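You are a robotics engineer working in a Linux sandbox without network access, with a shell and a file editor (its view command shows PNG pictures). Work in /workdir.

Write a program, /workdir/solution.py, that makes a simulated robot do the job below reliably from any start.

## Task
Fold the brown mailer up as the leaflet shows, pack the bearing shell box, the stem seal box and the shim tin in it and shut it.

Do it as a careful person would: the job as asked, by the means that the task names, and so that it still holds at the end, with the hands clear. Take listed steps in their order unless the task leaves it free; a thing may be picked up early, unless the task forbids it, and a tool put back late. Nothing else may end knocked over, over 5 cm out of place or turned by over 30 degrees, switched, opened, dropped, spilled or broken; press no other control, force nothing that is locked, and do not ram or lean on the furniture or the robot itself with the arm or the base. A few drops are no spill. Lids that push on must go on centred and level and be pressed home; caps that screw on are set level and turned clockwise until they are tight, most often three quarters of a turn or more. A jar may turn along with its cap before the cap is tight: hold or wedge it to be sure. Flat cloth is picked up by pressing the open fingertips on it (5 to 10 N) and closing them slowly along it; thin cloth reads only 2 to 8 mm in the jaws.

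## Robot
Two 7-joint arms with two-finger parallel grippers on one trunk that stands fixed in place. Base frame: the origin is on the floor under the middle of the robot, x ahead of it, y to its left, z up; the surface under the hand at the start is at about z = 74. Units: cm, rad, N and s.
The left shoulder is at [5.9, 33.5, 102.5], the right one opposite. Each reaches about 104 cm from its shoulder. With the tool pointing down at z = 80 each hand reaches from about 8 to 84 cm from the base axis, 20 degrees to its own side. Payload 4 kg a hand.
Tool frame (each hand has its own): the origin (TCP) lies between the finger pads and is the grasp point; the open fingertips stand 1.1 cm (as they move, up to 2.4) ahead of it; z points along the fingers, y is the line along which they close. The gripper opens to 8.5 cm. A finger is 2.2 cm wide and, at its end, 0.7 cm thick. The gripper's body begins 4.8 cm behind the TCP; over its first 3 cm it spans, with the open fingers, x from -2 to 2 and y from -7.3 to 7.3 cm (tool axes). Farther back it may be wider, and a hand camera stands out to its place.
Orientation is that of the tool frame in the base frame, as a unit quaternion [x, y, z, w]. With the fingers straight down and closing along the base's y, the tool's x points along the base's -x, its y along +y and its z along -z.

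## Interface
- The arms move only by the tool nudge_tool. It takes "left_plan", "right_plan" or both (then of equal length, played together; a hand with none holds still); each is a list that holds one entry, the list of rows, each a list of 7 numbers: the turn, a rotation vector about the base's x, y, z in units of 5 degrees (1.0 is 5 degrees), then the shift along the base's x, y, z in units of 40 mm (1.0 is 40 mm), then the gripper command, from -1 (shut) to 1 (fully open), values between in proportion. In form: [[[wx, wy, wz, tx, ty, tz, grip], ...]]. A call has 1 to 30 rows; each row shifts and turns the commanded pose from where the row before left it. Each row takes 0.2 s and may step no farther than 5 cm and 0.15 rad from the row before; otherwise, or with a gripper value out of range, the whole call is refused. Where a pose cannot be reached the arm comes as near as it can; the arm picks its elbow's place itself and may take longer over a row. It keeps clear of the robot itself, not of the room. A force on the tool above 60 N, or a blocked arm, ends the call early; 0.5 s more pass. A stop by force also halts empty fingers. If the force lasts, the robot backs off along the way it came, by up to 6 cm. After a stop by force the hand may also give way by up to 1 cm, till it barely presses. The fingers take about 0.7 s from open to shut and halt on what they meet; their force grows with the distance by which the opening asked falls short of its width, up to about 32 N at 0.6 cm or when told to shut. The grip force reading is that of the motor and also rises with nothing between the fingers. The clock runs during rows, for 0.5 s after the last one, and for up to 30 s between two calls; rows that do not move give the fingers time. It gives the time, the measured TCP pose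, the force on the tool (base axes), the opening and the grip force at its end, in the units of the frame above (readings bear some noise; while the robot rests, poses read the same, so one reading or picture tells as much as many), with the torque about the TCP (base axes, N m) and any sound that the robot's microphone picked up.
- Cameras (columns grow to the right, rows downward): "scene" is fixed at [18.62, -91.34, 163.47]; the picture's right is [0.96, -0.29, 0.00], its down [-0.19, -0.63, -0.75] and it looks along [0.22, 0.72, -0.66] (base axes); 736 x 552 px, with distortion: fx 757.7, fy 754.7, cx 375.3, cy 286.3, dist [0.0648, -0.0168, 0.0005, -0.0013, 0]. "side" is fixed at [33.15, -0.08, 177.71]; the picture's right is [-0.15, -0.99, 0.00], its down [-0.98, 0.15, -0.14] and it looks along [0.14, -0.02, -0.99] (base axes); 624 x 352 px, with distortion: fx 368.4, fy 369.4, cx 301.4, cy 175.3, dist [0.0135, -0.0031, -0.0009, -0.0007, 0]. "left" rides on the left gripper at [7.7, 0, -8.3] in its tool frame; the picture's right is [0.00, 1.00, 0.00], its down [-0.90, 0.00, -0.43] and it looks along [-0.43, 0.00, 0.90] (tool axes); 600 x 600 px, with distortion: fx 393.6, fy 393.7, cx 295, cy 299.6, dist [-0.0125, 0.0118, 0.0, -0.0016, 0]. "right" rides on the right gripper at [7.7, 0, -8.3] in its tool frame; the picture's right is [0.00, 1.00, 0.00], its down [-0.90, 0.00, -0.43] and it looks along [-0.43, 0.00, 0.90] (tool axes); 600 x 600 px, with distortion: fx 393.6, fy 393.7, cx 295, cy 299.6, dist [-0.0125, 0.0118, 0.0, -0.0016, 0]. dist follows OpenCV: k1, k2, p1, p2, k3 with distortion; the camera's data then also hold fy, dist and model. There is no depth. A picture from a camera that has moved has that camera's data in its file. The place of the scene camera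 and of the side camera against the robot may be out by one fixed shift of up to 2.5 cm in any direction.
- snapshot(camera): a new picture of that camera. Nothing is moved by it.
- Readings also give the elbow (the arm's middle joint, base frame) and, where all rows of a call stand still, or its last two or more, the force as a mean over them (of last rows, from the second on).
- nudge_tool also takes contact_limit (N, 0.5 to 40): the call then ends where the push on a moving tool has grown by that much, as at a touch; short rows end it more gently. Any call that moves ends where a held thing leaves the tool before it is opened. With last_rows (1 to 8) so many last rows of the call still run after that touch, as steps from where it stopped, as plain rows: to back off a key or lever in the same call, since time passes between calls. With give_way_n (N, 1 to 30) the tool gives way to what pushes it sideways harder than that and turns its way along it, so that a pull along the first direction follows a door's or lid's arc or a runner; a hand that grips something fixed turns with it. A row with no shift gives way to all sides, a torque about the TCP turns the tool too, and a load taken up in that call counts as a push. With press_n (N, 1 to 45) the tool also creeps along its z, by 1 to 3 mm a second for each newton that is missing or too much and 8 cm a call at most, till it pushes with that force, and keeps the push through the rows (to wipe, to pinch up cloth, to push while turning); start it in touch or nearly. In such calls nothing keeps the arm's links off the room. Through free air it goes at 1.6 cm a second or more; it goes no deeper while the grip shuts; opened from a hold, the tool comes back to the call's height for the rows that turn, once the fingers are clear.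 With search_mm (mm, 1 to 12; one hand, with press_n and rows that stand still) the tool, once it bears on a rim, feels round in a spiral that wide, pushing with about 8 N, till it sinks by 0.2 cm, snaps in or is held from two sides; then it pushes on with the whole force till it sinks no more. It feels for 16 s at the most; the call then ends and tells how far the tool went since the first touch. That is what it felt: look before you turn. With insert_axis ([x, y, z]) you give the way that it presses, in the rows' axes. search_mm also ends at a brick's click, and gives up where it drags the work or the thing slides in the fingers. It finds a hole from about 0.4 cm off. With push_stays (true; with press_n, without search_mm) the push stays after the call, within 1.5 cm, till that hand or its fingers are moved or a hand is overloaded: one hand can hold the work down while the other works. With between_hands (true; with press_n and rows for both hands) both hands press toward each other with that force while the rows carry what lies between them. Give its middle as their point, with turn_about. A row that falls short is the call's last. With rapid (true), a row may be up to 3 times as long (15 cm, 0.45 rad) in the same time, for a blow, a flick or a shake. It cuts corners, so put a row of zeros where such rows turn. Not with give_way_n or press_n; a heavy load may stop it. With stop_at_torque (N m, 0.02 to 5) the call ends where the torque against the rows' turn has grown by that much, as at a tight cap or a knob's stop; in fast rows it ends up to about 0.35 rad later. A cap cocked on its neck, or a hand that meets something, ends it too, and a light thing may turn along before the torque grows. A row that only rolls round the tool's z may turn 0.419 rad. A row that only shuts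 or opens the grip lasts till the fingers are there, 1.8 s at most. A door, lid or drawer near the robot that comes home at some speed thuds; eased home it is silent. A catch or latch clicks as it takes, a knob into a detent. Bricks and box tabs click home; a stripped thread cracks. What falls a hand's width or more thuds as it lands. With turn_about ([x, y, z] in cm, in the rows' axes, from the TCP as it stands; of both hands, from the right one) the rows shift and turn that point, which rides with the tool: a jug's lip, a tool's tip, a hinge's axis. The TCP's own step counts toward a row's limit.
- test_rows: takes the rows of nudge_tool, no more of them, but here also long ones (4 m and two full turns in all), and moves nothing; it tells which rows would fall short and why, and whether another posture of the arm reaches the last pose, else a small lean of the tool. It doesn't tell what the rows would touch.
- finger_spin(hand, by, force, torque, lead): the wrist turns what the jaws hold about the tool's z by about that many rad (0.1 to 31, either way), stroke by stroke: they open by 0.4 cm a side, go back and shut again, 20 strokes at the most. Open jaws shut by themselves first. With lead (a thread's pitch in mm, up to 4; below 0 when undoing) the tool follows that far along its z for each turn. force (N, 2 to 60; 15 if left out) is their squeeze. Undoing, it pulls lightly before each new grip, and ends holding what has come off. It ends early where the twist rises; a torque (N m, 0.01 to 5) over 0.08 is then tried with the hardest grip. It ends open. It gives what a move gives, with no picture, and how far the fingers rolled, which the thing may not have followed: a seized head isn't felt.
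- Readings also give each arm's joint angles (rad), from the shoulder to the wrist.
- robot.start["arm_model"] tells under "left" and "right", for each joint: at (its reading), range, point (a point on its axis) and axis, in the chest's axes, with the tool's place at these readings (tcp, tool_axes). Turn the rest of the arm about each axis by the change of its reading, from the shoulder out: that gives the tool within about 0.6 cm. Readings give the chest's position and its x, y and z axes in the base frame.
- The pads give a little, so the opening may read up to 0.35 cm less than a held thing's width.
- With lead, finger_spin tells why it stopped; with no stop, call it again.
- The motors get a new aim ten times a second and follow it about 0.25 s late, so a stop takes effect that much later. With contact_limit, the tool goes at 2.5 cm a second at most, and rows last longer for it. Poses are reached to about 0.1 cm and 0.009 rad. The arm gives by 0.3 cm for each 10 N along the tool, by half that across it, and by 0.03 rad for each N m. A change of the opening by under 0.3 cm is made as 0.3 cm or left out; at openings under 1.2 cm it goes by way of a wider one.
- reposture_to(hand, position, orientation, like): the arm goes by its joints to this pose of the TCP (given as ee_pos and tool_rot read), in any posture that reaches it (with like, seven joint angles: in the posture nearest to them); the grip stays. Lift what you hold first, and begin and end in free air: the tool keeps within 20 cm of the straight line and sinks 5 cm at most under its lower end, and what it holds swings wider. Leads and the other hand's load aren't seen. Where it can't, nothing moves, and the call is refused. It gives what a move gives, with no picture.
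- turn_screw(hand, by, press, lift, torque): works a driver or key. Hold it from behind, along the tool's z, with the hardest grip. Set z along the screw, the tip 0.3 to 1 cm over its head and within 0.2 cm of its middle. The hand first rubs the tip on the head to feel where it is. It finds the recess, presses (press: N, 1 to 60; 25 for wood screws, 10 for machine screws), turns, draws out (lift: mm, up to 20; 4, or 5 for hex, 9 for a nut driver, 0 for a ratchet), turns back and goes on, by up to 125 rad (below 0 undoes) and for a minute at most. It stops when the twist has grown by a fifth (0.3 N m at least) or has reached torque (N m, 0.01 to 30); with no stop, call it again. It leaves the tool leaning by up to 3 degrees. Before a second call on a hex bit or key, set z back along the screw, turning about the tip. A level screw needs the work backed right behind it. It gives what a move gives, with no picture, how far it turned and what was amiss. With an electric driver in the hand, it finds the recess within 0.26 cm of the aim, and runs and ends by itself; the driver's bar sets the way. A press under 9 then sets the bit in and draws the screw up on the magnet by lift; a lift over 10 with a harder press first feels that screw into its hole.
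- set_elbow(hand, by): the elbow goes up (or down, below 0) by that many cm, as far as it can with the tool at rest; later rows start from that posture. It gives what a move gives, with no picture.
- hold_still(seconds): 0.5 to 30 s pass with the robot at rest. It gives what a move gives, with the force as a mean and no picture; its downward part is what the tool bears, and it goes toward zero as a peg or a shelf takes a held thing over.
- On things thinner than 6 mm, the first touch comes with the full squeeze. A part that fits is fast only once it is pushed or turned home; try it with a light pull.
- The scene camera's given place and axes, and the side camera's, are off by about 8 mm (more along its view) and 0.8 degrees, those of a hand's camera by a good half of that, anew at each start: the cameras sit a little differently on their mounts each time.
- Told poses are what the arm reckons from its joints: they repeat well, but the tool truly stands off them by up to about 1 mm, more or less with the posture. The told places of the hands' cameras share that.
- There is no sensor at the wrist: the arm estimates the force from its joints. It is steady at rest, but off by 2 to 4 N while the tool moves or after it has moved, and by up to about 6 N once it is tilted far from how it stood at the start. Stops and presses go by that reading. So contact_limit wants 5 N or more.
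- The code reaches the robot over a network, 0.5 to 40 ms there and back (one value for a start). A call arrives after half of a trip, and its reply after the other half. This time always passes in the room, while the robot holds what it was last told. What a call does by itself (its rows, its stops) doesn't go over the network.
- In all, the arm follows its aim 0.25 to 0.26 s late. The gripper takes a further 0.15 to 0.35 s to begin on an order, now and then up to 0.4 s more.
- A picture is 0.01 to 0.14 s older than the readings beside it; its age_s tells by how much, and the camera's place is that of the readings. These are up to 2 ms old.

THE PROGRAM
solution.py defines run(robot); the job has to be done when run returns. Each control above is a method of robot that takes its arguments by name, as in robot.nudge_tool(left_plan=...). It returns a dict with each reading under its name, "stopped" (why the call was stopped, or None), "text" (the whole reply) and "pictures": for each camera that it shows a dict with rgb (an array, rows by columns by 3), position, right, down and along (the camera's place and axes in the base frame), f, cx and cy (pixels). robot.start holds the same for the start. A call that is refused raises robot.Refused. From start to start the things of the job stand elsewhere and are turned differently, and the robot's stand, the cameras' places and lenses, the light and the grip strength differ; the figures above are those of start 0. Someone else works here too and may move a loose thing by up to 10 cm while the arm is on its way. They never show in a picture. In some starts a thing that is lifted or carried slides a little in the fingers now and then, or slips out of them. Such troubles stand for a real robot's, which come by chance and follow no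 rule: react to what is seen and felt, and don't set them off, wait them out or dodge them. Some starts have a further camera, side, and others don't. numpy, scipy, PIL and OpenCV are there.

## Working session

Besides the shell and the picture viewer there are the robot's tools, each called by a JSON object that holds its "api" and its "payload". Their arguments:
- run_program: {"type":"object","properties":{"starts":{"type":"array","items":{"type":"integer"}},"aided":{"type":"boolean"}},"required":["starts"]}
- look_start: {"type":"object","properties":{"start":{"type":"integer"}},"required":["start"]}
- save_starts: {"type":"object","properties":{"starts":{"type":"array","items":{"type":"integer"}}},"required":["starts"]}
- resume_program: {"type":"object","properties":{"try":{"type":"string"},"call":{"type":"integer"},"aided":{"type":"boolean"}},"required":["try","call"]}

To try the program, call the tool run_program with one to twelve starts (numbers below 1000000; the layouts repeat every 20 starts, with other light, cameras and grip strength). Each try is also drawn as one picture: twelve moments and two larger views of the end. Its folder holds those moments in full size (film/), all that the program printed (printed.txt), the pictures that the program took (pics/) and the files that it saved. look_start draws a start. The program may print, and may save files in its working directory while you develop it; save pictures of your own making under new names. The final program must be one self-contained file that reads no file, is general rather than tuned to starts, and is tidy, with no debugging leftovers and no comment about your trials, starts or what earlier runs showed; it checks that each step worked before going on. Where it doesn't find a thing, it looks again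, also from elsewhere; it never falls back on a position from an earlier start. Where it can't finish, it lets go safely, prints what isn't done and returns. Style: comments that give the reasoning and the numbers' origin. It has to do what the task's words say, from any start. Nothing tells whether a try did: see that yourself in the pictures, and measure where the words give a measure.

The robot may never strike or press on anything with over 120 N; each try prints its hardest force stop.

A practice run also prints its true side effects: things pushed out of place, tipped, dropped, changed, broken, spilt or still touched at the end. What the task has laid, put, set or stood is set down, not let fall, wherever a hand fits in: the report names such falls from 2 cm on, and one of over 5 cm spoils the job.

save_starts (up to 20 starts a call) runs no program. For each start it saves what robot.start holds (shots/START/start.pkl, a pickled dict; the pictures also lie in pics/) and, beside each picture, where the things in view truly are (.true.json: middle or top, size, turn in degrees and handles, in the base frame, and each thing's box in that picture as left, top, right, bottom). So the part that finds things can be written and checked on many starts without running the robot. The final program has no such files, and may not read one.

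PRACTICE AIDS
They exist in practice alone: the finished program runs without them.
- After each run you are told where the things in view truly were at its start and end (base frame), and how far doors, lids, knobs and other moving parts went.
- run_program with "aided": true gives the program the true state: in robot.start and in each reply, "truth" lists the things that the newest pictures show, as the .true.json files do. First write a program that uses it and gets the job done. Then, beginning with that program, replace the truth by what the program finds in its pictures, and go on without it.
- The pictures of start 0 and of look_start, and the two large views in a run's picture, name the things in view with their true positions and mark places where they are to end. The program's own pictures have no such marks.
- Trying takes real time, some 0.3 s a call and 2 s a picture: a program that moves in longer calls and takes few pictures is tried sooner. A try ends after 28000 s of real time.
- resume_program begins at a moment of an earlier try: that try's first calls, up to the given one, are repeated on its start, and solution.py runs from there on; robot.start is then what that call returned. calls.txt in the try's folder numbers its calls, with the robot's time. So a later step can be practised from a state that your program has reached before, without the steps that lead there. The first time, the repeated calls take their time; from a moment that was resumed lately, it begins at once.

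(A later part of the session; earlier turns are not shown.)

```bash
cd /workdir && cat src/a_motion.py
```

```text
"""Folds the brown mailer, packs the two boxes and the tin in it and shuts it.

The order is the leaflet's: front and back wall, ears, side walls up, side walls rolled in till their
tabs click home, then the packing, the tuck flap and the lid's wings, and last the lid.

Creased card springs back to about 0.58 of the deepest angle at which it was held for a few seconds.
So a panel that has to stand upright by itself is bent to some 145 to 160 degrees. One hand folds while
the other holds the mailer, mostly by its front wall.

Everything is found with the hands' cameras: a model of the mailer, stiff panels on creases, is laid on
the card in the pictures after every step, which gives its place and shows whether the step has held.

Lengths are in cm, angles in degrees and forces in N.
"""
import re
from contextlib import suppress
from functools import partial

import cv2
import numpy as np
from scipy.spatial.transform import Rotation

LEFT, RIGHT = 1, -1              # a hand is named by the sign of y on its side
NAME = {LEFT: 'left', RIGHT: 'right'}
TABLE = 74.0                     # the height of the table's top
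TIP = 2.41                       # the shut fingertips stand this far ahead of the TCP
SHUT, OPEN = 0.0, 8.5            # openings of the jaws
CARD = .3                        # the card's thickness
X, Y, Z = np.eye(3)


class Failed(Exception):
    """A step could not be done or did not hold."""


# -------------------------------------------------------------------- poses and moves

def vec(*v):
    return np.array(v, float)


def sin(deg):
    return np.sin(np.radians(deg))


def cos(deg):
    return np.cos(np.radians(deg))


def turn(axis, deg):
    return Rotation.from_rotvec(np.radians(deg) * np.asarray(axis, float)).as_matrix()


def leaning(lean_x, lean_y):
    return Rotation.from_rotvec(np.radians([-lean_y, lean_x, 0])).as_matrix()


def attitude(yaw, lean_x=0.0, lean_y=0.0):
    """Tool axes of a hand that points down, is turned by yaw (0: its camera faces the robot)
    and then leans its wrist by so many degrees towards +x and +y."""
    return leaning(lean_x, lean_y) @ turn(Z, yaw) @ np.diag([-1.0, 1.0, -1.0])


def attitude_angles(axes, hand):
    """Inverse of attitude(). The wrist's range is a full turn about 130 degrees inwards."""
    up = -axes[:, 2]
    flat = max(np.hypot(up[0], up[1]), 1e-9)
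    lean = np.degrees(np.arctan2(flat, up[2])) * up[:2] / flat
    camera = leaning(*lean).T @ axes[:, 0]
    yaw = np.degrees(np.arctan2(-camera[1], -camera[0]))
    return vec((yaw - 130 * hand + 180) % 360 - 180 + 130 * hand, *lean)


class Pose:
    """Where the shut fingertips are (or would be), the tool's axes and the jaws' opening."""

    def __init__(self, tip, axes, gap=SHUT):
        self.tip, self.axes, self.gap = np.array(tip, float), axes, gap

    def shifted(self, by):
        return Pose(self.tip + by, self.axes, self.gap)

    def backed(self, by):
        return self.shifted(-by * self.axes[:, 2])

    def opened(self, gap):
        return Pose(self.tip, self.axes, gap)

    def turned(self, point, axis, deg):
        rot = turn(axis, deg)
        return Pose(point + rot @ (self.tip - point), rot @ self.axes, self.gap)

    def mirrored(self, hand):
        """Poses are written for the left hand; this gives them for the hand asked."""
        flip = np.diag([1.0, hand, 1.0])
        return Pose(flip @ self.tip, flip @ self.axes @ flip, self.gap)


def pose(x, y, z, yaw=0.0, lean_x=0.0, lean_y=0.0, gap=SHUT):
    return Pose((x, y, z), attitude(yaw, lean_x, lean_y), gap)


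class Frame:
    """A place on the table: origin on the table top, turned by yaw about the vertical."""

    def __init__(self, x, y, yaw, z=TABLE):
        self.origin, self.yaw, self.rot = vec(x, y, z), yaw, turn(Z, yaw)

    def point(self, p):
        return self.origin + np.asarray(p, float) @ self.rot.T

    def local(self, p):
        return (np.asarray(p, float) - self.origin) @ self.rot

    def __call__(self, p, hand=LEFT):
        """A pose that is given in this frame and for the left hand, in the base frame and for that hand."""
        p = p.mirrored(hand)
        return Pose(self.point(p.tip), self.rot @ p.axes, p.gap)


# Corners of the shut fingertips in tool axes: 2.2 by 1.5 cm at the end, 2.7 thick from 0.6 cm up.
TIP_CORNERS = np.array([(x, s * y, z) for x in (-1.1, 1.1) for s in (-1, 1) for y, z in ((.75, 0), (1.35, -.6))])


def touching(point, normal, axes):
    """The pose at which the shut fingertips just touch a card whose middle plane passes through point."""
    return Pose(point + normal * (CARD / 2 + np.max(-TIP_CORNERS @ axes.T @ normal)), axes)


def astride(point, normal, axes, across, stop=None):
    """One finger touches the card at point. The other, which lies from it in the direction across,
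    is opened till its pad is at stop along that direction."""
    corners = np.vstack([TIP_CORNERS, [(-1.1, 0, 0), (1.1, 0, 0)]]) @ axes.T
    finger = corners[corners @ across < .1 + 1.1 * abs(axes[:, 0] @ across)]
    tip = point + normal * (CARD / 2 + np.max(-finger @ normal))
    gap = 0.0 if stop is None else stop - tip @ across
    return Pose(tip + gap / 2 * across, axes, gap).backed(-shortening(gap))


def shortening(gap):
    """The fingers swing on links, so their tips draw back as they open: 1.3 cm when fully open."""
    return 1.3 * (gap / OPEN) ** 2.5


def from_shoulder(hand, point):
    return point - vec(5.9, 33.5 * hand, 102.5)


def stretch(hand, p):
    """From the shoulder to the wrist, which is 33.4 cm behind the fingertips. By the arm's model this can
    be between 27 and 73 cm."""
    return np.linalg.norm(from_shoulder(hand, p.backed(33.4).tip))


class Arms:
    """Turns lists of poses into rows for nudge_tool and keeps track of what was commanded."""

    def __init__(self, robot):
        self.robot, self.reply = robot, robot.start
        self.heard = ''
        self.holding = {}        # for a hand that holds something, that thing's width
        self.aim = {hand: self.measured(hand) for hand in NAME}

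    def read(self, hand, what):
        return np.array(self.reply[NAME[hand] + '_' + what], float)

    def gap(self, hand):
        return float(self.read(hand, 'finger_gap'))

    def measured(self, hand, gap=None):
        axes = Rotation.from_quat(self.read(hand, 'tool_rot')).as_matrix()
        if gap is None:
            gap = min(OPEN, self.gap(hand)) if self.gap(hand) > .6 else SHUT
        return Pose(self.read(hand, 'ee_pos') + TIP * axes[:, 2], axes, gap)

    def rows(self, plans, step, swing):
        """Cuts the legs between the poses into rows; gives them and the pose that each ends at."""
        rows, ends = {hand: [] for hand in plans}, {hand: [self.aim[hand]] for hand in plans}
        for i in range(max(len(plan) for plan in plans.values())):
            legs = {}
            for hand, plan in plans.items():
                goal = plan[min(i, len(plan) - 1)]
                start, end = (np.r_[p.tip, attitude_angles(p.axes, hand)] for p in (ends[hand][-1], goal))
                legs[hand] = start, end - start, goal.gap
            count = max(max(np.linalg.norm(d[:3]) / step, np.linalg.norm(d[3:]) / swing) for _, d, _ in legs.values())
            count = max(1, int(np.ceil(count - 1e-6)))
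            for hand, (start, change, gap) in legs.items():
                for k in range(1, count + 1):
                    old, new = ends[hand][-1], pose(*(start + change * k / count), gap)
                    spin = Rotation.from_matrix(new.axes @ old.axes.T).as_rotvec()
                    shift = new.backed(TIP).tip - old.backed(TIP).tip
                    grip = np.clip(2 * gap / OPEN - 1, -1, 1)
                    rows[hand].append(np.r_[np.degrees(spin) / 5, shift / 4, grip].tolist())
                    ends[hand].append(new)
        return rows, {hand: poses[1:] for hand, poses in ends.items()}

    def move(self, plans, step=3.0, swing=6.0, **options):
        """Takes each hand through its poses, all in step, at most step cm and swing degrees a row (0.2 s).
        Yaw and lean together turn the tool by up to 1.4 x swing, hence 6 for a row's limit of 0.15 rad.
        Returns whether the move was cut short by a touch."""
        grazed = 0
        while plans:
            rows, ends = self.rows(plans, step, swing)
            done = min(30, *(len(r) for r in rows.values()))
            done = min(done, D.chunk)  #D
            try:
                self.reply = self.robot.nudge_tool(
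                    **{NAME[hand] + '_plan': [rows[hand][:done]] for hand in plans}, **options)
            except self.robot.Refused as why:
                raise Failed('a move was refused: %s' % why)
            self.heard += ' '.join(re.findall(r'heard: (.*)', self.reply['text']))
            stop = self.reply['stopped'] or ''
            short = re.search(r'out of reach[^(]*?row (\d+)', self.reply['text'])
            for hand in plans:
                self.aim[hand] = ends[hand][done - 1]
                if stop or short or 'press_n' in options:
                    self.aim[hand] = self.measured(hand, self.aim[hand].gap)
            D.step(self, plans)  #D
            if short:
                # A row or two that graze a joint's limit do no harm; more means that the path is barred.
                done, grazed = int(short.group(1)), grazed + 1
                if grazed > 3:
                    raise Failed('a pose was out of reach')
            elif 'left the tool' in stop:
                # This is also told of jaws that open after being shut on themselves, so the opening decides.
                self.check_holds()
                row = re.search(r'row (\d+)', stop)
                done = int(row.group(1)) if row else done
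            elif stop and 'contact_limit' in options:
                return True
            elif stop:
                raise Failed('a move was stopped: ' + stop)
            plans = {hand: poses[done:] for hand, poses in ends.items() if poses[done:]}
        self.check_holds()
        return False

    def check_holds(self):
        for hand, width in list(self.holding.items()):
            if self.gap(hand) < max(width / 2, width - .6):
                del self.holding[hand]
                raise Failed('the %s hand lost what it held' % NAME[hand])

    def go(self, hand, *poses, **options):
        return self.move({hand: list(poses)}, **options)

    def grip(self, hand, gap):
        """Four rows at rest and the call's last 0.5 s cover the fingers' delay and their travel."""
        self.holding.pop(hand, None)
        self.go(hand, *[self.aim[hand].opened(gap)] * 4)

    def take(self, hand, width):
        """Shuts the fingers and tells whether they have something of this width between them."""
        self.grip(hand, SHUT)
        if abs(self.gap(hand) - width) < min(.6, width / 2):
            self.holding[hand] = width
        return hand in self.holding

    def press(self, hand, newtons):
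        """Bears down and keeps doing so while the other hand works."""
        self.go(hand, *[self.aim[hand]] * 4, press_n=newtons, push_stays=True)

    def wait(self, seconds):
        self.reply = self.robot.hold_still(seconds=seconds)

    def unwind(self, hand, p):
        """Goes to p by the joints: elbow up and out, the wrist wound so that it can turn inwards."""
        try:
            self.reply = self.robot.reposture_to(
                hand=NAME[hand], position=p.backed(TIP).tip.tolist(),
                orientation=Rotation.from_matrix(p.axes).as_quat().tolist(),
                like=[-.35, .45, -.85, 1.5, .35, 1.35, 2.6])
        except self.robot.Refused:
            print('The %s arm keeps the posture that it has.' % NAME[hand])
        self.aim[hand] = self.measured(hand, self.aim[hand].gap)
```

```bash
cd /workdir && ls runs/089_start193 runs/089_start193/film; sed -n '274,292p' runs/089_start193/calls.txt | cut -c1-260; cat dev/sh2.py; cat src/z_dev.py
```

```text
runs/089_start193:
calls.txt
film
film.png
log.txt
pics
printed.txt
probe.pkl
solution.py
states.pkl

runs/089_start193/film:
00_0s.png
01_27s.png
02_56s.png
03_92s.png
04_126s.png
05_158s.png
06_200s.png
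07_256s.png
08_320s.png
09_420s.png
10_518s.png
11_632s.png
274 535.9 s snapshot
275 536.0 s snapshot
276 540.1 s nudge_tool
277 540.1 s snapshot
278 541.7 s nudge_tool
279 541.8 s snapshot
280 542.8 s nudge_tool
281 544.2 s nudge_tool
282 546.1 s nudge_tool
283 546.2 s snapshot
284 552.8 s nudge_tool
285 553.5 s nudge_tool
286 554.2 s nudge_tool
287 554.3 s snapshot
288 554.5 s snapshot
289 557.7 s nudge_tool
290 559.7 s nudge_tool
291 560.4 s nudge_tool
292 561.8 s nudge_tool
import sys,pickle
from PIL import Image,ImageDraw
run=sys.argv[1]
d=pickle.load(open('/workdir/runs/'+run+'/probe.pkl','rb'))
names=[k for a in sys.argv[2:] for k in d if k.startswith(a)] or list(d)
n=len(names);c=min(n,4);S=480 if n>3 else 600
W=Image.new('RGB',(S*c,S*((n+c-1)//c)))
for i,k in enumerate(names):
    im=Image.fromarray(d[k]['rgb'])
    if im.size==(600,600): im=im.rotate(180)
    im.thumbnail((S,S)); ImageDraw.Draw(im).text((5,5),k,fill=(255,255,0))
    W.paste(im,((i%c)*S,(i//c)*S))
W.save('/workdir/dev/a.png')

# ---------------------------------------------------------------- dev aids
import pickle
np.set_printoptions(precision=2,suppress=True,linewidth=200)
SHORT={'front wall':'F','back wall':'B','lid':'Lid','tuck flap':'T','left front ear':'lfe','right front ear':'rfe','left back ear':'lbe','right back ear':'rbe',
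 'left outer wall':'lo','right outer wall':'ro','left wall top':'lt','right wall top':'rt','left inner wall':'li','right inner wall':'ri','left lid wing':'lw','right lid wing':'rw'}
LONG={'F':'front','B':'back','Lid':'lid','T':'flap',**{h[0]+k:h+' '+v for h in ('left','right') for k,v in (('fe','front ear'),('be','back ear'),('o','outer'),('t','top'),('i','inner'),('w','wing'))}}
class Dev:
    def __init__(s,robot):
        s.r=robot; s.chunk=30; s.fr=None; s.only=None; s.calls=-1; s.pics={}; s.th={}; s.fresh={}; s.last=robot.start; s.start=robot.start; s.Refused=robot.Refused; s.new=[]; s.sight=None; s.states={}; s.job=None; s.keep(robot.start)
    def keep(s,r):
        s.calls+=1; t=r.get('truth') or []
        if isinstance(t,dict): t=t['things']
        s.fresh={x['name']:x for x in t}; s.th.update(s.fresh); s.last={**s.last,**r}
        for l in r['text'].split('\n'):
            if not l.startswith(('time_s','left_','right_','chest','truth','left joints allow','right joints allow','stops so far','taken')) and 'as much as was asked' not in l and 'left the tool' not in l and r is not s.start:
                print('  note:',l[:230])
        for h in ('left','right'):
            if r.get(h+'_elbow',[0,0,99])[2]<85: print('  LOW ELBOW',h,r[h+'_elbow'])
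        return r
    def __getattr__(s,n):
        f=getattr(s.r,n)
        return lambda **kw: s.keep(f(**kw))
    def snap(s,n,c): s.pics[n]=s.snapshot(camera=c)['pictures'][c]; s.pics[n]['truth']=s.fresh; s.pics[n]['gap']=s.last.get(c+'_finger_gap')
    def ang(s):
        a={SHORT[k[13:]]:v['now'] for k,v in s.fresh.items() if 'now' in v}; m=s.fresh.get('brown mailer')
        if m and m['tilt']<2:
            f=Frame(m['centre'][0],m['centre'][1],m['yaw']+90)
            w=[s.where(n) for n in('left lid wing','right lid wing')]
            if 'B' not in a and w[0] is not None and w[1] is not None and abs(a.get('Lid',0))<3:
                p=f.local((w[0]+w[1])/2); a['b']=np.degrees(np.arctan2(p[2]-.15,p[0]-6.15))
        for n,k in (('left back ear','B'),('right back ear','B'),('left front ear','F'),('right front ear','F')):
            t=s.fresh.get('brown mailer '+n)
            if t and k not in a and m and m['tilt']<2:
                ax=np.array(t['axis']); ax=ax*np.sign(ax[2]); ax=ax@turn(Z,m['yaw']+90)
                a[k]=np.degrees(np.arctan2(ax[2],ax[0]*(1 if k=='B' else -1))); a.pop('b',None)
        return a
    def frame(s):
        m=s.th['brown mailer']; a=m['yaw']+90
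        for n,sg in (('front wall',1),('back wall',1),('left outer wall',0),('right outer wall',0)):
            t=s.fresh.get('brown mailer '+n)
            if t:
                b=np.degrees(np.arctan2(t['axis'][1],t['axis'][0])); b=(b-a+45)%90-45+a; a=(a+b)/2; break
        return Frame(m['centre'][0],m['centre'][1],a)
    def show(s,tag,fr=None,only=None):
        m=s.fresh.get('brown mailer'); w=''
        if m: w='%s %.0f t%s'%(np.array(m['centre'])-[0,0,74] if fr is None else fr.local(m['centre']),m['yaw']+90-(fr.yaw if fr else 0),m['tilt'])
        print(tag,'t=%.0f'%s.last['time_s'],w,' '.join('%s=%.0f'%(k,v) for k,v in sorted(s.ang().items()) if abs(v)>=1.5 and (not s.only or k in s.only)),
              '| L',np.round(s.last['left_ft_force']).astype(int),'R',np.round(s.last['right_ft_force']).astype(int))
    def step(s,arms,plans):
        if s.chunk<30:
            h=list(plans)[0]; s.show('  %s g%.2f/%.2f'%(s.fr.local(arms.aim[h].tip).round(1),arms.gap(h),arms.aim[h].gap),s.fr)
    def watch(s,fr,n=30): s.fr=fr; s.chunk=n
    def where(s,n):
        t=s.fresh.get('brown mailer '+n); return None if t is None else np.array(t['centre'])
    def mark(s,t):
        print('--',t,'c%d'%s.calls,'#%d'%([x[0] for x in s.job.steps()]+[t]).index(t)); s.states[s.calls]=dump(s.job); pickle.dump(s.states,open('states.pkl','wb'))
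    def snapshot(s,camera):
        import sys
        r=s.keep(s.r.snapshot(camera=camera)); p=r['pictures'][camera]; f=sys._getframe(1); names=[]
        while f: names.append(f.f_code.co_name); j=f.f_locals.get('self'); s.sight=j if type(j).__name__=='Sight' else s.sight; f=f.f_back
        who=[n for n in names if n in('survey','find','in_hand','spot','press_floor','take_front','back_off','front_wall','back_wall','square_up','ears','raise_side','roll_side','pack','lid_flaps','shut_lid','resume')]+['x']
        who=who[1] if who[0]=='spot' and who[1]=='find' else who[0]; a=s.sight.arms
        k='%03d_%s_%s'%(len(s.pics),who,camera[0]); s.new=s.new+[k]
        s.pics[k]=dict(p,truth=s.fresh,call=s.calls,hands={h:(a.measured(h).tip,a.measured(h).axes,a.gap(h)) for h in NAME})
        return r
    def merged(s,n):
        t={}
        for k in s.new[-n:]: t.update(s.pics[k]['truth'])
        return t,s.new[-n]
    def seen(s,S,views,share,what,expected,state=None):
        t,k=s.merged(len(views)); s.fresh=t; st=S.state() if state is None else state
        for q in s.new[-len(views):]: s.pics[q].update(state=st,expected=dict(expected),mounts={h:m.copy() for h,m in S.mounts.items()},whites=S.whites)
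        est=dict(zip(S.blank.creases,st[3:])); SH={v:q for q,v in LONG.items()}; a=s.ang() if t else {}; err=''
        if 'brown mailer' in t: f=s.frame(); err='err%s'%(st[:3]-np.r_[f.origin[:2],f.yaw]).round(1)
        ang=' '.join('%s=%.0f%s'%(SH[c],v,'/%.0f'%a[SH[c]] if SH[c] in a else '') for c,v in est.items() if c in expected or abs(a.get(SH[c],v)-v)>8)
        print('==',k,'c%d t%.0f'%(s.calls,s.last['time_s']),st[:3].round(1),err,'q%.2f'%share,ang)
        if what=='calibrate': print('   edge %.1f'%S.edge,*['%s %s'%(i.paint,i.at and np.r_[i.at.origin[:2],i.at.yaw].round(1)) for i in S.items])
    def spotted(s,S,views,item,at,what='spot'):
        t,k=s.merged(len(views)); t=t.get(item.name)
        for q in s.new[-len(views):]: s.pics[q].update(item=item.name,at=at and np.r_[at.origin[:2],at.yaw,at.origin[2]],mounts={h:m.copy() for h,m in S.mounts.items()},whites=S.whites)
        e='' if not(t and at) else 'err%s z%.1f t%s'%(np.r_[at.origin[:2]-t['centre'][:2],0 if item.round else (at.yaw-t['yaw']+90)%180-90].round(1),t['centre'][2]-74-item.size[2]/2,t['tilt'])
        print('  ',k,item.paint,at and np.r_[at.origin[:2],at.yaw].round(1),e)
    def save(s): pickle.dump(s.pics,open('probe.pkl','wb'))
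def plain(v):
    if isinstance(v,Frame): return ('Frame',*map(float,v.origin[:2]),float(v.yaw),float(v.origin[2]))
    if isinstance(v,Item): return ('Item',v.name)
    if isinstance(v,list): return [plain(x) for x in v]
    return v
def dump(j):
    import copy
    S=j.sight
    return copy.deepcopy(dict(job={k:plain(v) for k,v in vars(j).items() if k not in('arms','sight','items','holder') and not callable(v) or isinstance(v,Frame)},
        sight={k:plain(v) for k,v in vars(S).items() if k not in('robot','arms','blank','items','fit','gathered')},
        items=[{k:plain(getattr(i,k)) for k in('at','lies')} for i in j.items],gaps={h:j.arms.aim[h].gap for h in NAME}))
def load(j,d):
    def full(v):
        if isinstance(v,tuple) and v and isinstance(v[0],str): return Frame(*v[1:]) if v[0]=='Frame' else [i for i in j.items if i.name==v[1]][0]
        return [full(x) for x in v] if isinstance(v,list) else v
    for o,k in((j,d['job']),(j.sight,d['sight']),*zip(j.items,d['items'])):
        for n,v in k.items(): setattr(o,n,full(v))
    for h in NAME: j.arms.aim[h].gap=d['gaps'][h]
def resume(j):
    import base64,zlib
    load(j,pickle.loads(zlib.decompress(base64.b85decode(STATE))))
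def run(robot):
    global D
    import sys,traceback
    out=sys.stdout; sys.stdout=open('log.txt','w',buffering=1)
    D=Dev(robot)
    try: D.job=Job(D); test(D.job)
    except Failed as e: print('FAILED',e); D.show('at fail')
    except Exception: print(traceback.format_exc()[-500:])
    finally:
        sys.stdout.close(); sys.stdout=out; D.save()
        print(''.join([l[:150] for l in open('log.txt') if 'joints' not in l][-1:]))
EDGES={(41,2,-15):30,(55,-7,3):45,(49,-10,9):35,(37,2,-20):25,(53,-15,21):40,(55,-3,-9):40,(56,2,8):40,(47,0,14):30,(49,3,2):30,(47,0,15.2):35,(38,-15,15):25,(42,-12,21):30,(45,-22,-7):30,(56,7,-9):40,(46,-3,-9):35,(54,0,-27):40,(49,6,34):35,(47,-8,-19):35,(42,-8,25):25,(45,-11,12):35}
def edge(j): return EDGES[min(EDGES,key=lambda k:np.linalg.norm(np.r_[j.box.origin[:2],j.box.yaw]-k))]
```

```bash
cd /workdir && cat src/b_sight.py
```

```text
# -------------------------------------------------------------------- the mailer's model

# The mailer's own frame has its origin under the floor's middle, x towards the lid and y to the left.
# All its sizes are measured on the flat blank, from crease to crease and along its outline.
HALF_X, HALF_Y = 6.15, 10.32     # the floor's creases
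WALL = 6.92                      # from a floor crease to the wall's top
TOP = .69                        # the strip between a side's outer and inner wall


def side(part, hand):
    return NAME[hand] + ' ' + part


def mirrored(outline):
    return outline + [(x, -y) for x, y in reversed(outline)]


def panels():
    """Each panel of the flat blank: its name, the panel that it hangs on, the way out from their
    crease, and its convex outline, which begins on that crease."""
    rim = HALF_X + WALL
    yield 'floor', None, X, mirrored([(-HALF_X, HALF_Y), (HALF_X, HALF_Y)])
    yield 'front', 'floor', -X, mirrored([(-HALF_X, 10), (-rim, 10)])
    yield 'back', 'floor', X, mirrored([(HALF_X, 10), (rim, 10)])
    yield 'lid', 'back', X, mirrored([(rim, 9.2), (25.02, 9.2)])
    yield 'flap', 'lid', X, mirrored([(25.02, 8.75), (29.4, 8.75), (30.8, 8.1), (31.35, 6.7)])
    ear = np.array([(6.5, 10), (6.5, 15.75), (11.3, 15.75), (12.67, 13.3), (12.85, 10)])
    wing = [(13.3, 9.2), (13.6, 10.5), (14.9, 12.5), (16.5, 13.9), (18.4, 15.22), (22.3, 15.22), (24.45, 9.2)]

    def strip(y, length, half, half_end):
        return [(half, y), (half_end, y + length), (-half_end, y + length), (-half, y)]

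    for hand in NAME:
        for name, parent, outline in (
                ('front ear', 'front', ear * (-1, 1)), ('back ear', 'back', ear), ('wing', 'lid', wing),
                ('outer', 'floor', strip(HALF_Y, WALL, 6.3, 6.3)),
                ('top', side('outer', hand), strip(HALF_Y + WALL, TOP, 6, 6)),
                ('inner', side('top', hand), strip(HALF_Y + WALL + TOP, 6.76, 5.87, 5.58))):
            yield side(name, hand), parent, hand * Y, np.array(outline) * (1, hand)


class Blank:
    """The mailer as stiff panels on creases. A state is x, y, yaw and then the creases' angles."""

    def __init__(self):
        self.names, parents, outward, outlines = zip(*panels())
        self.creases = self.names[1:]
        self.parents = [self.names.index(p) for p in parents[1:]]
        self.axes = np.cross(outward[1:], Z)
        outlines = [np.c_[o, np.full(len(o), CARD / 2)] for o in outlines]
        self.hinges = np.array([o[0] for o in outlines[1:]])
        self.corners = self.both_faces(outlines)
        self.cuts = np.cumsum([len(o) for o in outlines])[:-1]
        # Points a centimetre apart along every edge, each with a neighbour that gives the edge's direction.
        marks, ahead = [], []
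        for outline in outlines:
            steps = [(a + (b - a) * (k + .5) / n, (b - a) / np.linalg.norm(b - a))
                     for a, b in zip(outline, np.roll(outline, -1, 0))
                     for n in [int(round(np.linalg.norm(b - a)))] for k in range(n)]
            marks.append(np.array([p for p, _ in steps]))
            ahead.append(np.array([p + .2 * d for p, d in steps]))
        self.marks, self.ahead = self.both_faces(marks), self.both_faces(ahead)

    @staticmethod
    def both_faces(points):
        panel = np.repeat(np.arange(len(points)), [len(p) for p in points])
        return panel, np.vstack(points)[:, None] + np.array([-Z, Z]) * CARD / 2

    def placed(self, state, *sets):
        """Where sets of the flat blank's points are in the base frame when it is folded to this state."""
        rots, shifts = [turn(Z, state[2])], [vec(*state[:2], TABLE)]
        folds = Rotation.from_rotvec(self.axes * np.radians(state[3:])[:, None]).as_matrix()
        for parent, hinge, fold in zip(self.parents, self.hinges, folds):
            rots.append(rots[parent] @ fold)
            shifts.append(shifts[parent] + rots[parent] @ (hinge - fold @ hinge))
        rots, shifts = np.array(rots), np.array(shifts)
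        return [points @ rots[panel].transpose(0, 2, 1) + shifts[panel, None] for panel, points in sets]

    def cover(self, pixels, shape, scale=1):
        """The mask of the mailer whose corners lie at these pixels, in a picture made smaller by scale."""
        mask = np.zeros(shape, np.uint8)
        for corners in np.split(((pixels + .5) / scale - .5) * 16, self.cuts):
            cv2.fillConvexPoly(mask, cv2.convexHull(corners.reshape(-1, 2).astype(np.int32)), 1, shift=4)
        return mask


# -------------------------------------------------------------------- pictures

def cuboid(*ranges):
    return np.array(np.meshgrid(*ranges)).reshape(3, -1).T


def sample(picture, pixels):
    """The picture's values between its pixels; NaN outside."""
    u, v = np.moveaxis(pixels.astype(np.float32), -1, 0)
    return cv2.remap(picture, u, v, cv2.INTER_LINEAR, borderValue=np.nan)


# What a hand hides, in its tool axes from the shut fingertips: fingers, links, body with camera, wrist.
HAND_PARTS = [cuboid((-1.4, 1.4), (-3.3, 3.3), (.3, -6)), cuboid((-2.2, 2.2), (-7, 7), (-5, -12)),
              cuboid((-6.5, 10), (-4.8, 4.8), (-10.5, -21)), cuboid((-5, 5), (-5, 5), (-20, -38))]


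class View:
    """A picture of a hand's camera. mount is that camera's error on its hand: a turn in degrees and a
    shift in cm, in its own axes; all views of a camera share the one array."""
    SCALE = 4                    # coarse searches work on pictures that are smaller by this much

    def __init__(self, picture, mount, own, other):
        # The blur and the 4 counts keep the grain of dark pixels from passing for colour.
        self.rgb = cv2.GaussianBlur(picture['rgb'].astype(np.float32), (0, 0), .8) + 4
        self.position = np.array(picture['position'], float)
        self.axes = np.array([picture[axis] for axis in ('right', 'down', 'along')], float)
        self.focal, self.centre = vec(picture['f'], picture['fy']), vec(picture['cx'], picture['cy'])
        self.dist, self.mount, self.own, self.other = np.array(picture['dist'], float), mount, own, other
        self.hidden = self.bright = self.paints = self.tan = self.votes = None

    def camera(self):
        axes = Rotation.from_rotvec(np.radians(self.mount[:3])).as_matrix().T @ self.axes
        return self.position + self.mount[3:] @ self.axes, axes

    def project(self, points):
        position, axes = self.camera()
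        q = (points - position) @ axes.T
        p = q[..., :2] / np.maximum(q[..., 2:], 1)
        k1, k2, p1, p2, _ = self.dist
        r2 = np.minimum((p ** 2).sum(-1, keepdims=True), 2)
        tangential = 2 * p * np.clip(p @ vec(p2, p1), -.01, .01)[..., None] + r2 * vec(p2, p1)
        return (p * (1 + k1 * r2 + k2 * r2 ** 2) + tangential) * self.focal + self.centre

    def develop(self, white):
        """Sorts the pixels by their colour against that of the table, which takes out the camera's cast.
        The black fingers and the other hand tell nothing about what is behind them."""
        colour = self.rgb / white
        red, green, blue = np.moveaxis(np.log(colour), -1, 0)
        hidden = (colour.max(2) < .2).astype(np.uint8)
        pads = cuboid((-1.3, 1.3), (-1.2 - self.own.gap / 2, 1.2 + self.own.gap / 2), (.4, -5))
        for hand, parts in ((self.own, [pads] * (self.own.gap < 1)), (self.other, HAND_PARTS)):
            for part in parts:
                corners = hand.tip + part @ hand.axes.T
                if ((corners - self.position) @ self.axes[2]).min() > 2:
                    cv2.fillConvexPoly(hidden, cv2.convexHull(self.project(corners).astype(np.int32)), 1)
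        self.hidden, self.bright = hidden > 0, green
        # Table, floor and card, lit or shaded, lie on the line warm = 0.65 x sunny; the paints lie off it.
        warm, sunny = red - green, green - blue
        self.paints = {name: np.clip((off - .12) / .15, 0, 1) * ~self.hidden for name, off in (
            ('red', np.minimum(warm - .7 * sunny, warm)),
            ('yellow', np.minimum(sunny - 1.8 * warm - .08, 4 * warm + .3)),
            ('blue', np.minimum(-warm - sunny, -2 * sunny)))}
        # Card has log(red / blue) of 0.42 and more, the table 0, its chipped edge and the floor under 0.3.
        unknown = self.hidden | (sum(self.paints.values()) > .5)
        unknown = cv2.dilate(unknown.astype(np.uint8), np.ones((3, 3))) > 0
        self.tan = np.where(unknown, np.nan, np.clip(red - blue, 0, .5)).astype(np.float32)
        votes = np.where(unknown, 0, np.clip((red - blue - .32) / .06, -1, 1)).astype(np.float32)
        self.votes = cv2.resize(votes, None, fx=1 / self.SCALE, fy=1 / self.SCALE, interpolation=cv2.INTER_AREA)
        return self


def climb(score, state, steps, degrees):
    """Shifts and turns (so many degrees for each cm) a state that begins with x, y, yaw while its score grows."""
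    best = score(state)
    for step in steps:
        moves = np.eye(3, len(state)) * vec(step, step, degrees * step)[:, None]
        for _ in range(10):
            value, trial = max(((score(state + m), state + m) for m in (*moves, *-moves)), key=lambda t: t[0])
            if value <= best:
                break
            best, state = value, trial
    return best, state


class Fit:
    """Lays the model of the mailer on the card that some views show."""

    def __init__(self, blank, views):
        self.blank, self.views = blank, views

    def overlap(self, state):
        """Card pixels less other pixels that the model covers."""
        corners, = self.blank.placed(state, self.blank.corners)
        return sum(float((v.votes * self.blank.cover(v.project(corners), v.votes.shape, v.SCALE)).sum())
                   for v in self.views)

    def slide(self, state, steps=(3, 1.5, .7, .3)):
        return climb(self.overlap, state, steps, 3)

    def swing(self, state, index, expected):
        """Tries a crease at all angles. Where the views don't tell, it stays as expected."""
        trials = [np.r_[state[:index], angle, state[index + 1:]] for angle in (expected, *range(0, 101, 10))]
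        return max(trials, key=lambda s: self.overlap(s) - .25 * abs(s[index] - expected))

    def rim(self, view, state, reach):
        """The marks on the model's outline for which the picture has an edge of card within reach pixels:
        their numbers, faces, outward normals and edges, and how many marks were in plain view."""
        blank = self.blank
        corners, marks, ahead = map(view.project, blank.placed(state, blank.corners, blank.marks, blank.ahead))
        along = (ahead - marks).mean(1)
        normal = along[:, ::-1] * (1, -1) / np.maximum(np.linalg.norm(along, axis=1, keepdims=True), 1e-6)
        middles = np.array([c.mean((0, 1)) for c in np.split(corners, blank.cuts)])[blank.marks[0]]
        normal *= np.where(((marks.mean(1) - middles) * normal).sum(1) < 0, -1, 1)[:, None]
        # Of the card's two faces, the one that reaches farther out in the picture makes the outline.
        face = (marks * normal[:, None]).sum(2).argmax(1)
        at = marks[np.arange(len(face)), face]
        covered = blank.cover(corners, view.tan.shape).astype(np.float32)
        free = sample(covered, at[:, None] + normal[:, None] * vec(2, 4, 6)[:, None]).max(1) < .3
        # An edge is a step from card to table along the normal, each side averaged over 3 pixels.
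        offsets = np.arange(-reach - 3, reach + 3.1, .5)
        profile = sample(view.tan, at[:, None] + normal[:, None] * offsets[:, None])
        mean = np.lib.stride_tricks.sliding_window_view(profile, 6, axis=1).mean(2)
        inner, outer, offsets = mean[:, :-7], mean[:, 7:], offsets[6:-6]
        plain = free & np.isfinite((inner - outer)[:, len(offsets) // 2])
        step = np.where((inner > .3) & (outer < .32), np.nan_to_num(inner - outer), 0)
        best = (step * (1 - .4 * abs(offsets) / reach)).argmax(1)
        peak = step[np.arange(len(best)), best]
        weight = np.maximum(step - .6 * peak[:, None], 0) * (abs(offsets - offsets[best, None]) <= 2) + 1e-9
        edge = at + normal * ((weight @ offsets) / weight.sum(1))[:, None]
        good = np.flatnonzero(plain & (peak > .17))
        return good, face[good], normal[good], edge[good], plain.sum()

    def refine(self, state, prior, spread, mounts=()):
        """Gauss-Newton on the distances between outline and edges, with the state drawn towards prior.
        Mounts that are given are corrected too. Returns the state and the share of the outline that fits."""
        count = len(state)
        values, prior = np.r_[state, np.ravel(mounts)], np.r_[prior, np.zeros(6 * len(mounts))]
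        # A hand's camera sits off its told place by about 0.5 degrees and 0.5 cm.
        spread = np.r_[spread, np.tile([.6] * 3 + [.5] * 3, len(mounts))]

        def misses(values, rims):
            for mount, part in zip(mounts, values[count:].reshape(-1, 6)):
                mount[:] = part
            marks, = self.blank.placed(values[:count], self.blank.marks)
            return np.concatenate([((view.project(marks[good, face]) - edge) * normal).sum(1)
                                   for view, (good, face, normal, edge, _) in zip(self.views, rims)])

        for reach in (14, 10, 7, 5, 4, 3, 3):
            rims = [self.rim(view, values[:count], reach) for view in self.views]
            miss = misses(values, rims)
            slopes = np.array([misses(values + d, rims) - miss for d in np.eye(len(values)) * .01]).T / .01
            change = np.zeros(len(values))
            for _ in range(4):
                # Neighbouring marks err alike, so each counts as if it were good to only 2 pixels.
                weight = 1 / (1 + ((miss + slopes @ change) / (reach / 3)) ** 2) / 2 ** 2
                change = np.linalg.solve(slopes.T * weight @ slopes + np.diag(spread ** -2.0),
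                                         (prior - values) / spread ** 2 - slopes.T @ (weight * miss))
            values = values + change
        miss = misses(values, rims)
        self.rims, self.miss = rims, miss  #D
        return values[:count], (abs(miss) < 1.5).sum() / max(sum(r[4] for r in rims), 40)


def on_table(view, picture, xs, ys, height=0.0):
    """A picture of the view seen from above, with a row for each x; NaN where the table is not in view."""
    points = np.stack(np.broadcast_arrays(xs[:, None], ys, TABLE + height), -1)
    position, axes = view.camera()
    values = sample(picture.astype(np.float32), view.project(points))
    return np.where((points - position) @ axes[2] > 10, values, np.nan)


def table_edge(views):
    """The x of the table's near edge: where the dark floor most often gives way to the bright top."""
    xs, steps = np.arange(12, 60, .1), 0
    for view in views:
        bright = np.where(view.tan < .32, view.bright, np.where(view.bright < -.7, -.7, np.nan))
        bright = on_table(view, bright, xs, np.arange(-60., 60))
        step = np.where(bright[6:] > -.45, np.clip(bright[6:] - bright[:-6], 0, .6), 0)
        steps = steps + np.nansum(step, 1)
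    near = np.maximum(steps - .6 * steps.max(), 0) * (abs(np.arange(len(steps)) - steps.argmax()) < 8)
    return near @ xs[3:-3] / near.sum()


CARRY = 2.8                      # things are carried low, yet clear of the others, which are 1.7 cm high


class Item:
    """A thing to pack: its paint and size, its place in the mailer, and how the hand leans and how far
    from its middle it takes it."""

    def __init__(self, name, paint, size, slot, lean=0.0, offset=0.0):
        self.name, self.paint, self.size = name, paint, vec(*size)
        self.slot, self.lean, self.offset = slot, lean, offset
        self.round = size[0] == size[1]
        self.radius = size[0] / 2 if self.round else np.hypot(*size[:2]) / 2
        self.corners = cuboid((-.5, .5), (-.5, .5), (0, 1)) * size
        if self.round:
            # The tin's lid is its upper half, and wider than the rest.
            self.corners = size * np.array([(cos(a) / 2, sin(a) / 2, z) for a in range(0, 360, 18) for z in (.5, 1)])
        self.at = None           # where it was last seen
        self.lies = None         # once it is packed, its y in the mailer

    def evidence(self, view, around):
        """For the part of the picture near that point: its corner, how much each pixel is painted like
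        this thing, and its vote. The boxes' labels are white, so what outshines the table counts too, and
        in the mailer whatever is not card."""
        reach = view.project(around + cuboid((-8, 8), (-8, 8), (0, 2)))
        low, high = np.clip([reach.min(0), reach.max(0)], 0, view.tan.shape[::-1]).astype(int)
        part = np.s_[low[1]:high[1], low[0]:high[0]]
        paint, bright, tan = view.paints[self.paint][part], view.bright[part], view.tan[part]
        ground = bright[np.isfinite(tan)]
        if paint.sum() < 30 or not ground.size:
            return None
        label = tan < .36
        if around[2] == TABLE:
            label = np.clip((bright - np.percentile(ground, 60) - .1) / .1, 0, 1) * (tan < .25)
        votes = np.maximum(paint, .7 * label * (not self.round)) - .25
        return view, low, paint, np.where(view.hidden[part], 0, votes)

    def covered(self, state, view, low, picture):
        """The sum of a picture's values within the thing's outline, and that outline's area."""
        outline = cv2.convexHull(((view.project(Frame(*state).point(self.corners)) - low) * 16).astype(np.int32))
        mask = cv2.fillConvexPoly(np.zeros(picture.shape, np.uint8), outline, 1, shift=4)
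        return picture[mask > 0].sum(), cv2.contourArea(outline) / 16 ** 2

    def fit(self, views, around):
        """Lays the thing's outline on what the views show near that point; None if too little of it shows."""
        seen = [e for e in (self.evidence(view, around) for view in views) if e]

        def score(state):
            return sum(self.covered(state, view, low, votes)[0] for view, low, _, votes in seen)

        yaws, degrees = ([0], 0) if self.round else ([0, 45, 90, 135], 10)
        rough = [climb(score, vec(*around[:2], yaw, around[2]), (1, .5), degrees) for yaw in yaws]
        _, state = climb(score, max(rough, key=lambda t: t[0])[1], (.5, .25, .12, .06), degrees)
        shares = [np.divide(*self.covered(state, view, low, paint)) for view, low, paint, _ in seen]
        self.shares = shares  #D
        return Frame(*state) if max(shares, default=0) > .15 else None


MAP = np.arange(15., 120), np.arange(-75., 76)      # the x and y of the table's map, a cell for each cm
CELLS = np.stack(np.broadcast_arrays(MAP[0][:, None], MAP[1], TABLE), -1)


def table_map(views, test, edge):
    """The cells that pass the test in a third of the views that show them, without specks and small holes."""
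    shown = np.array([on_table(view, np.where(view.hidden, np.nan, test(view)), *MAP) for view in views])
    passed = (3 * np.nansum(shown, 0) > np.isfinite(shown).sum(0)) & (CELLS[..., 0] > edge)
    passed = cv2.morphologyEx(passed.astype(np.uint8), cv2.MORPH_OPEN, np.ones((3, 3)))
    return cv2.morphologyEx(passed, cv2.MORPH_CLOSE, np.ones((9, 9)))


class Sight:
    """What the hands' cameras have shown: the mailer, its creases, the things to pack and the table."""

    def __init__(self, robot, arms):
        self.robot, self.arms, self.blank = robot, arms, Blank()
        self.mounts, self.whites = {hand: np.zeros(6) for hand in NAME}, {}
        self.box = self.edge = self.bare = self.top = None
        self.angles = dict.fromkeys(self.blank.creases, 0.0)
        self.gathered = []
        # Side by side the three are 14.9 cm wide, and 17.6 are free between the lid's wings. The tin and
        # the blue box go to the far corners, the hand leaning away from the lid. The red box, too long to
        # go crosswise, is held by its near end and put between them, clear of the tuck flap's way.
        self.items = [Item('shim tin', 'yellow', (5.3, 5.3, 1.6), (2.5, -5.8), lean=-15),
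                      Item('stem seal box', 'blue', (7, 5, 1.7), (1.9, 5.6), lean=-15),
                      Item('bearing shell box', 'red', (8.5, 4.6, 1.7), (-.3, 0), offset=3.1)]

    def snapshot(self, hand):
        picture = self.robot.snapshot(camera=NAME[hand])['pictures'][NAME[hand]]
        return View(picture, self.mounts[hand], self.arms.measured(hand), self.arms.measured(-hand))

    def view(self, hand):
        return self.snapshot(hand).develop(self.whites[hand])

    def state(self, **angles):
        return np.r_[self.box.origin[:2], self.box.yaw, [*{**self.angles, **angles}.values()]]

    def adopt(self, state, creases=()):
        self.box = Frame(*state[:3])
        self.angles.update({c: angle for c, angle in zip(self.blank.creases, state[3:]) if c in creases})

    def gather(self):
        self.gathered.append({hand: self.snapshot(hand) for hand in NAME})

    def surveyed(self):
        return [view.develop(self.whites[hand]) for pair in self.gathered for hand, view in pair.items()]

    def anywhere(self, fit, state):
        """The best place for the mailer in this shape, from a grid over all that the hands can reach."""
        grid = [np.r_[place, state[3:]] for place in cuboid(range(34, 65, 6), range(-28, 29, 8), range(-45, 46, 15))]
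        return max((fit.slide(s) for s in sorted(grid, key=fit.overlap)[-3:]), key=lambda t: t[0])[1]

    def find_blank(self):
        """Takes each camera's white from the grey table, the brighter part of what it shows above the
        fingers, and finds the flat blank roughly."""
        for hand in NAME:
            pixels = np.vstack([pair[hand].rgb[:340:4, ::4].reshape(-1, 3) for pair in self.gathered])
            grey = (pixels[:, 1] > np.percentile(pixels[:, 1], 45)) & (abs(np.log(pixels[:, 0] / pixels[:, 2])) < .33)
            self.whites[hand] = np.median(pixels[grey], 0)
        self.adopt(self.anywhere(Fit(self.blank, self.surveyed()), np.zeros(3 + len(self.angles))))

    def calibrate(self):
        """Fits the flat blank and both cameras' mounts to all the views gathered; tells whether they agree."""
        fit, state = Fit(self.blank, self.surveyed()), self.state()
        state, share = fit.refine(state, state, np.r_[10, 10, 20, [.3] * len(self.angles)], list(self.mounts.values()))
        self.adopt(state)
        self.edge = table_edge(fit.views)
        self.bare = table_map(fit.views, lambda v: (v.tan < .12) & (v.bright > -.4), self.edge)
        self.top = table_map(fit.views, lambda v: (v.tan < .12) & (v.bright > -.4) | (v.tan > .36), self.edge)
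        for item in self.items:
            self.locate(item, fit.views)
        self.share = share  #D
        D.seen(self, fit.views, share, 'calibrate', {})
        return share > .7

    def follow(self, hands, expected):
        """Finds the mailer anew, and tells whether the model fits. expected names the creases that
        were worked on and where they should now be."""
        fit = Fit(self.blank, [self.view(hand) for hand in hands])
        hoped = self.state(**expected)

        def settle(state, creases):
            # A crease that is left alone keeps its angle to within some 3 degrees.
            free = [3 + self.blank.creases.index(crease) for crease in creases]
            for index in free:
                state = fit.swing(state, index, hoped[index])
            _, state = fit.slide(state, (1.5, .7, .3))
            spread = np.r_[10, 10, 20, [3.0] * len(self.angles)]
            spread[free] = 10
            state, share = fit.refine(state, state, spread)
            return share, state, creases

        _, near = max(fit.slide(hoped), fit.slide(self.state()), key=lambda t: t[0])
        share, state, creases = settle(near, expected)
        if share < .65:
            # Either the mailer is far from where it was, or some other crease has given way.
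            print('  POOR %.2f' % share)  #D
            others = settle(self.anywhere(fit, state), expected), settle(state, self.blank.creases)
            share, state, creases = max((share + .05, state, creases), *others, key=lambda t: t[0])
        if share > .5:
            self.adopt(state, creases)
        self.share, self.fit = share, fit  #D
        D.seen(self, fit.views, share, 'follow', expected, state)
        return share > .5

    def locate(self, item, views):
        """Looks for the thing where most of its paint lies on the table; tells whether it is there."""
        paint = np.nansum([on_table(view, view.paints[item.paint], *MAP, 1.2) for view in views], 0)
        paint = cv2.blur(paint, (5, 5)) * cv2.erode(self.top, np.ones((3, 3)))
        if item.at:
            # It may have been moved by 10 cm; paint that is farther off has to be much plainer to count.
            paint *= np.interp(np.linalg.norm(CELLS - item.at.origin, axis=2), (12, 30), (1, .2))
        around = CELLS.reshape(-1, 3)[paint.argmax()]
        at = item.fit(views, around + CARD * Z * self.inside(around)) if paint.max() > .08 else None
        item.at = at or item.at
        return at is not None

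    def inside(self, point):
        return bool((abs(self.box.local(point)[:2]) < (HALF_X, HALF_Y)).all())

    def bare_spots(self):
        """Places with 6 cm of bare table around them, well short of the leaflet behind the blank."""
        return CELLS[(cv2.erode(self.bare, np.ones((13, 13))) > 0) & (CELLS[..., 0] < self.box.origin[0] + 25)]

    def spot(self, item, *hands):
        views = [self.view(hand) for hand in hands]
        found = self.locate(item, views)
        D.spotted(self, views, item, item.at if found else None)
        return found

    def in_hand(self, item, hand):
        """The thing's paint as it shows between the fingers; NaN where it is too dark to tell."""
        view = self.view(hand)
        return np.where(view.hidden, np.nan, view.paints[item.paint])[200:, 150:450]

    def has_slid(self, item, hand, before):
        """The camera rides with the fingers, so what they hold fast keeps its place in the picture.
        Shifting shadows change up to a fifth of the paint; a slide of a centimetre changes over a third."""
        now = self.in_hand(item, hand)
        print('  alike %.2f' % (np.nansum(np.minimum(before, now)) / np.nansum(np.maximum(before, now))))  #D
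        return np.nansum(np.minimum(before, now)) < .65 * np.nansum(np.maximum(before, now))
```

```bash
cd /workdir && python3 dev/sh2.py 089_start193 059_pack 060 061_spot 062_spot 063 064_pack 065 066
```

```text
(no output)
```

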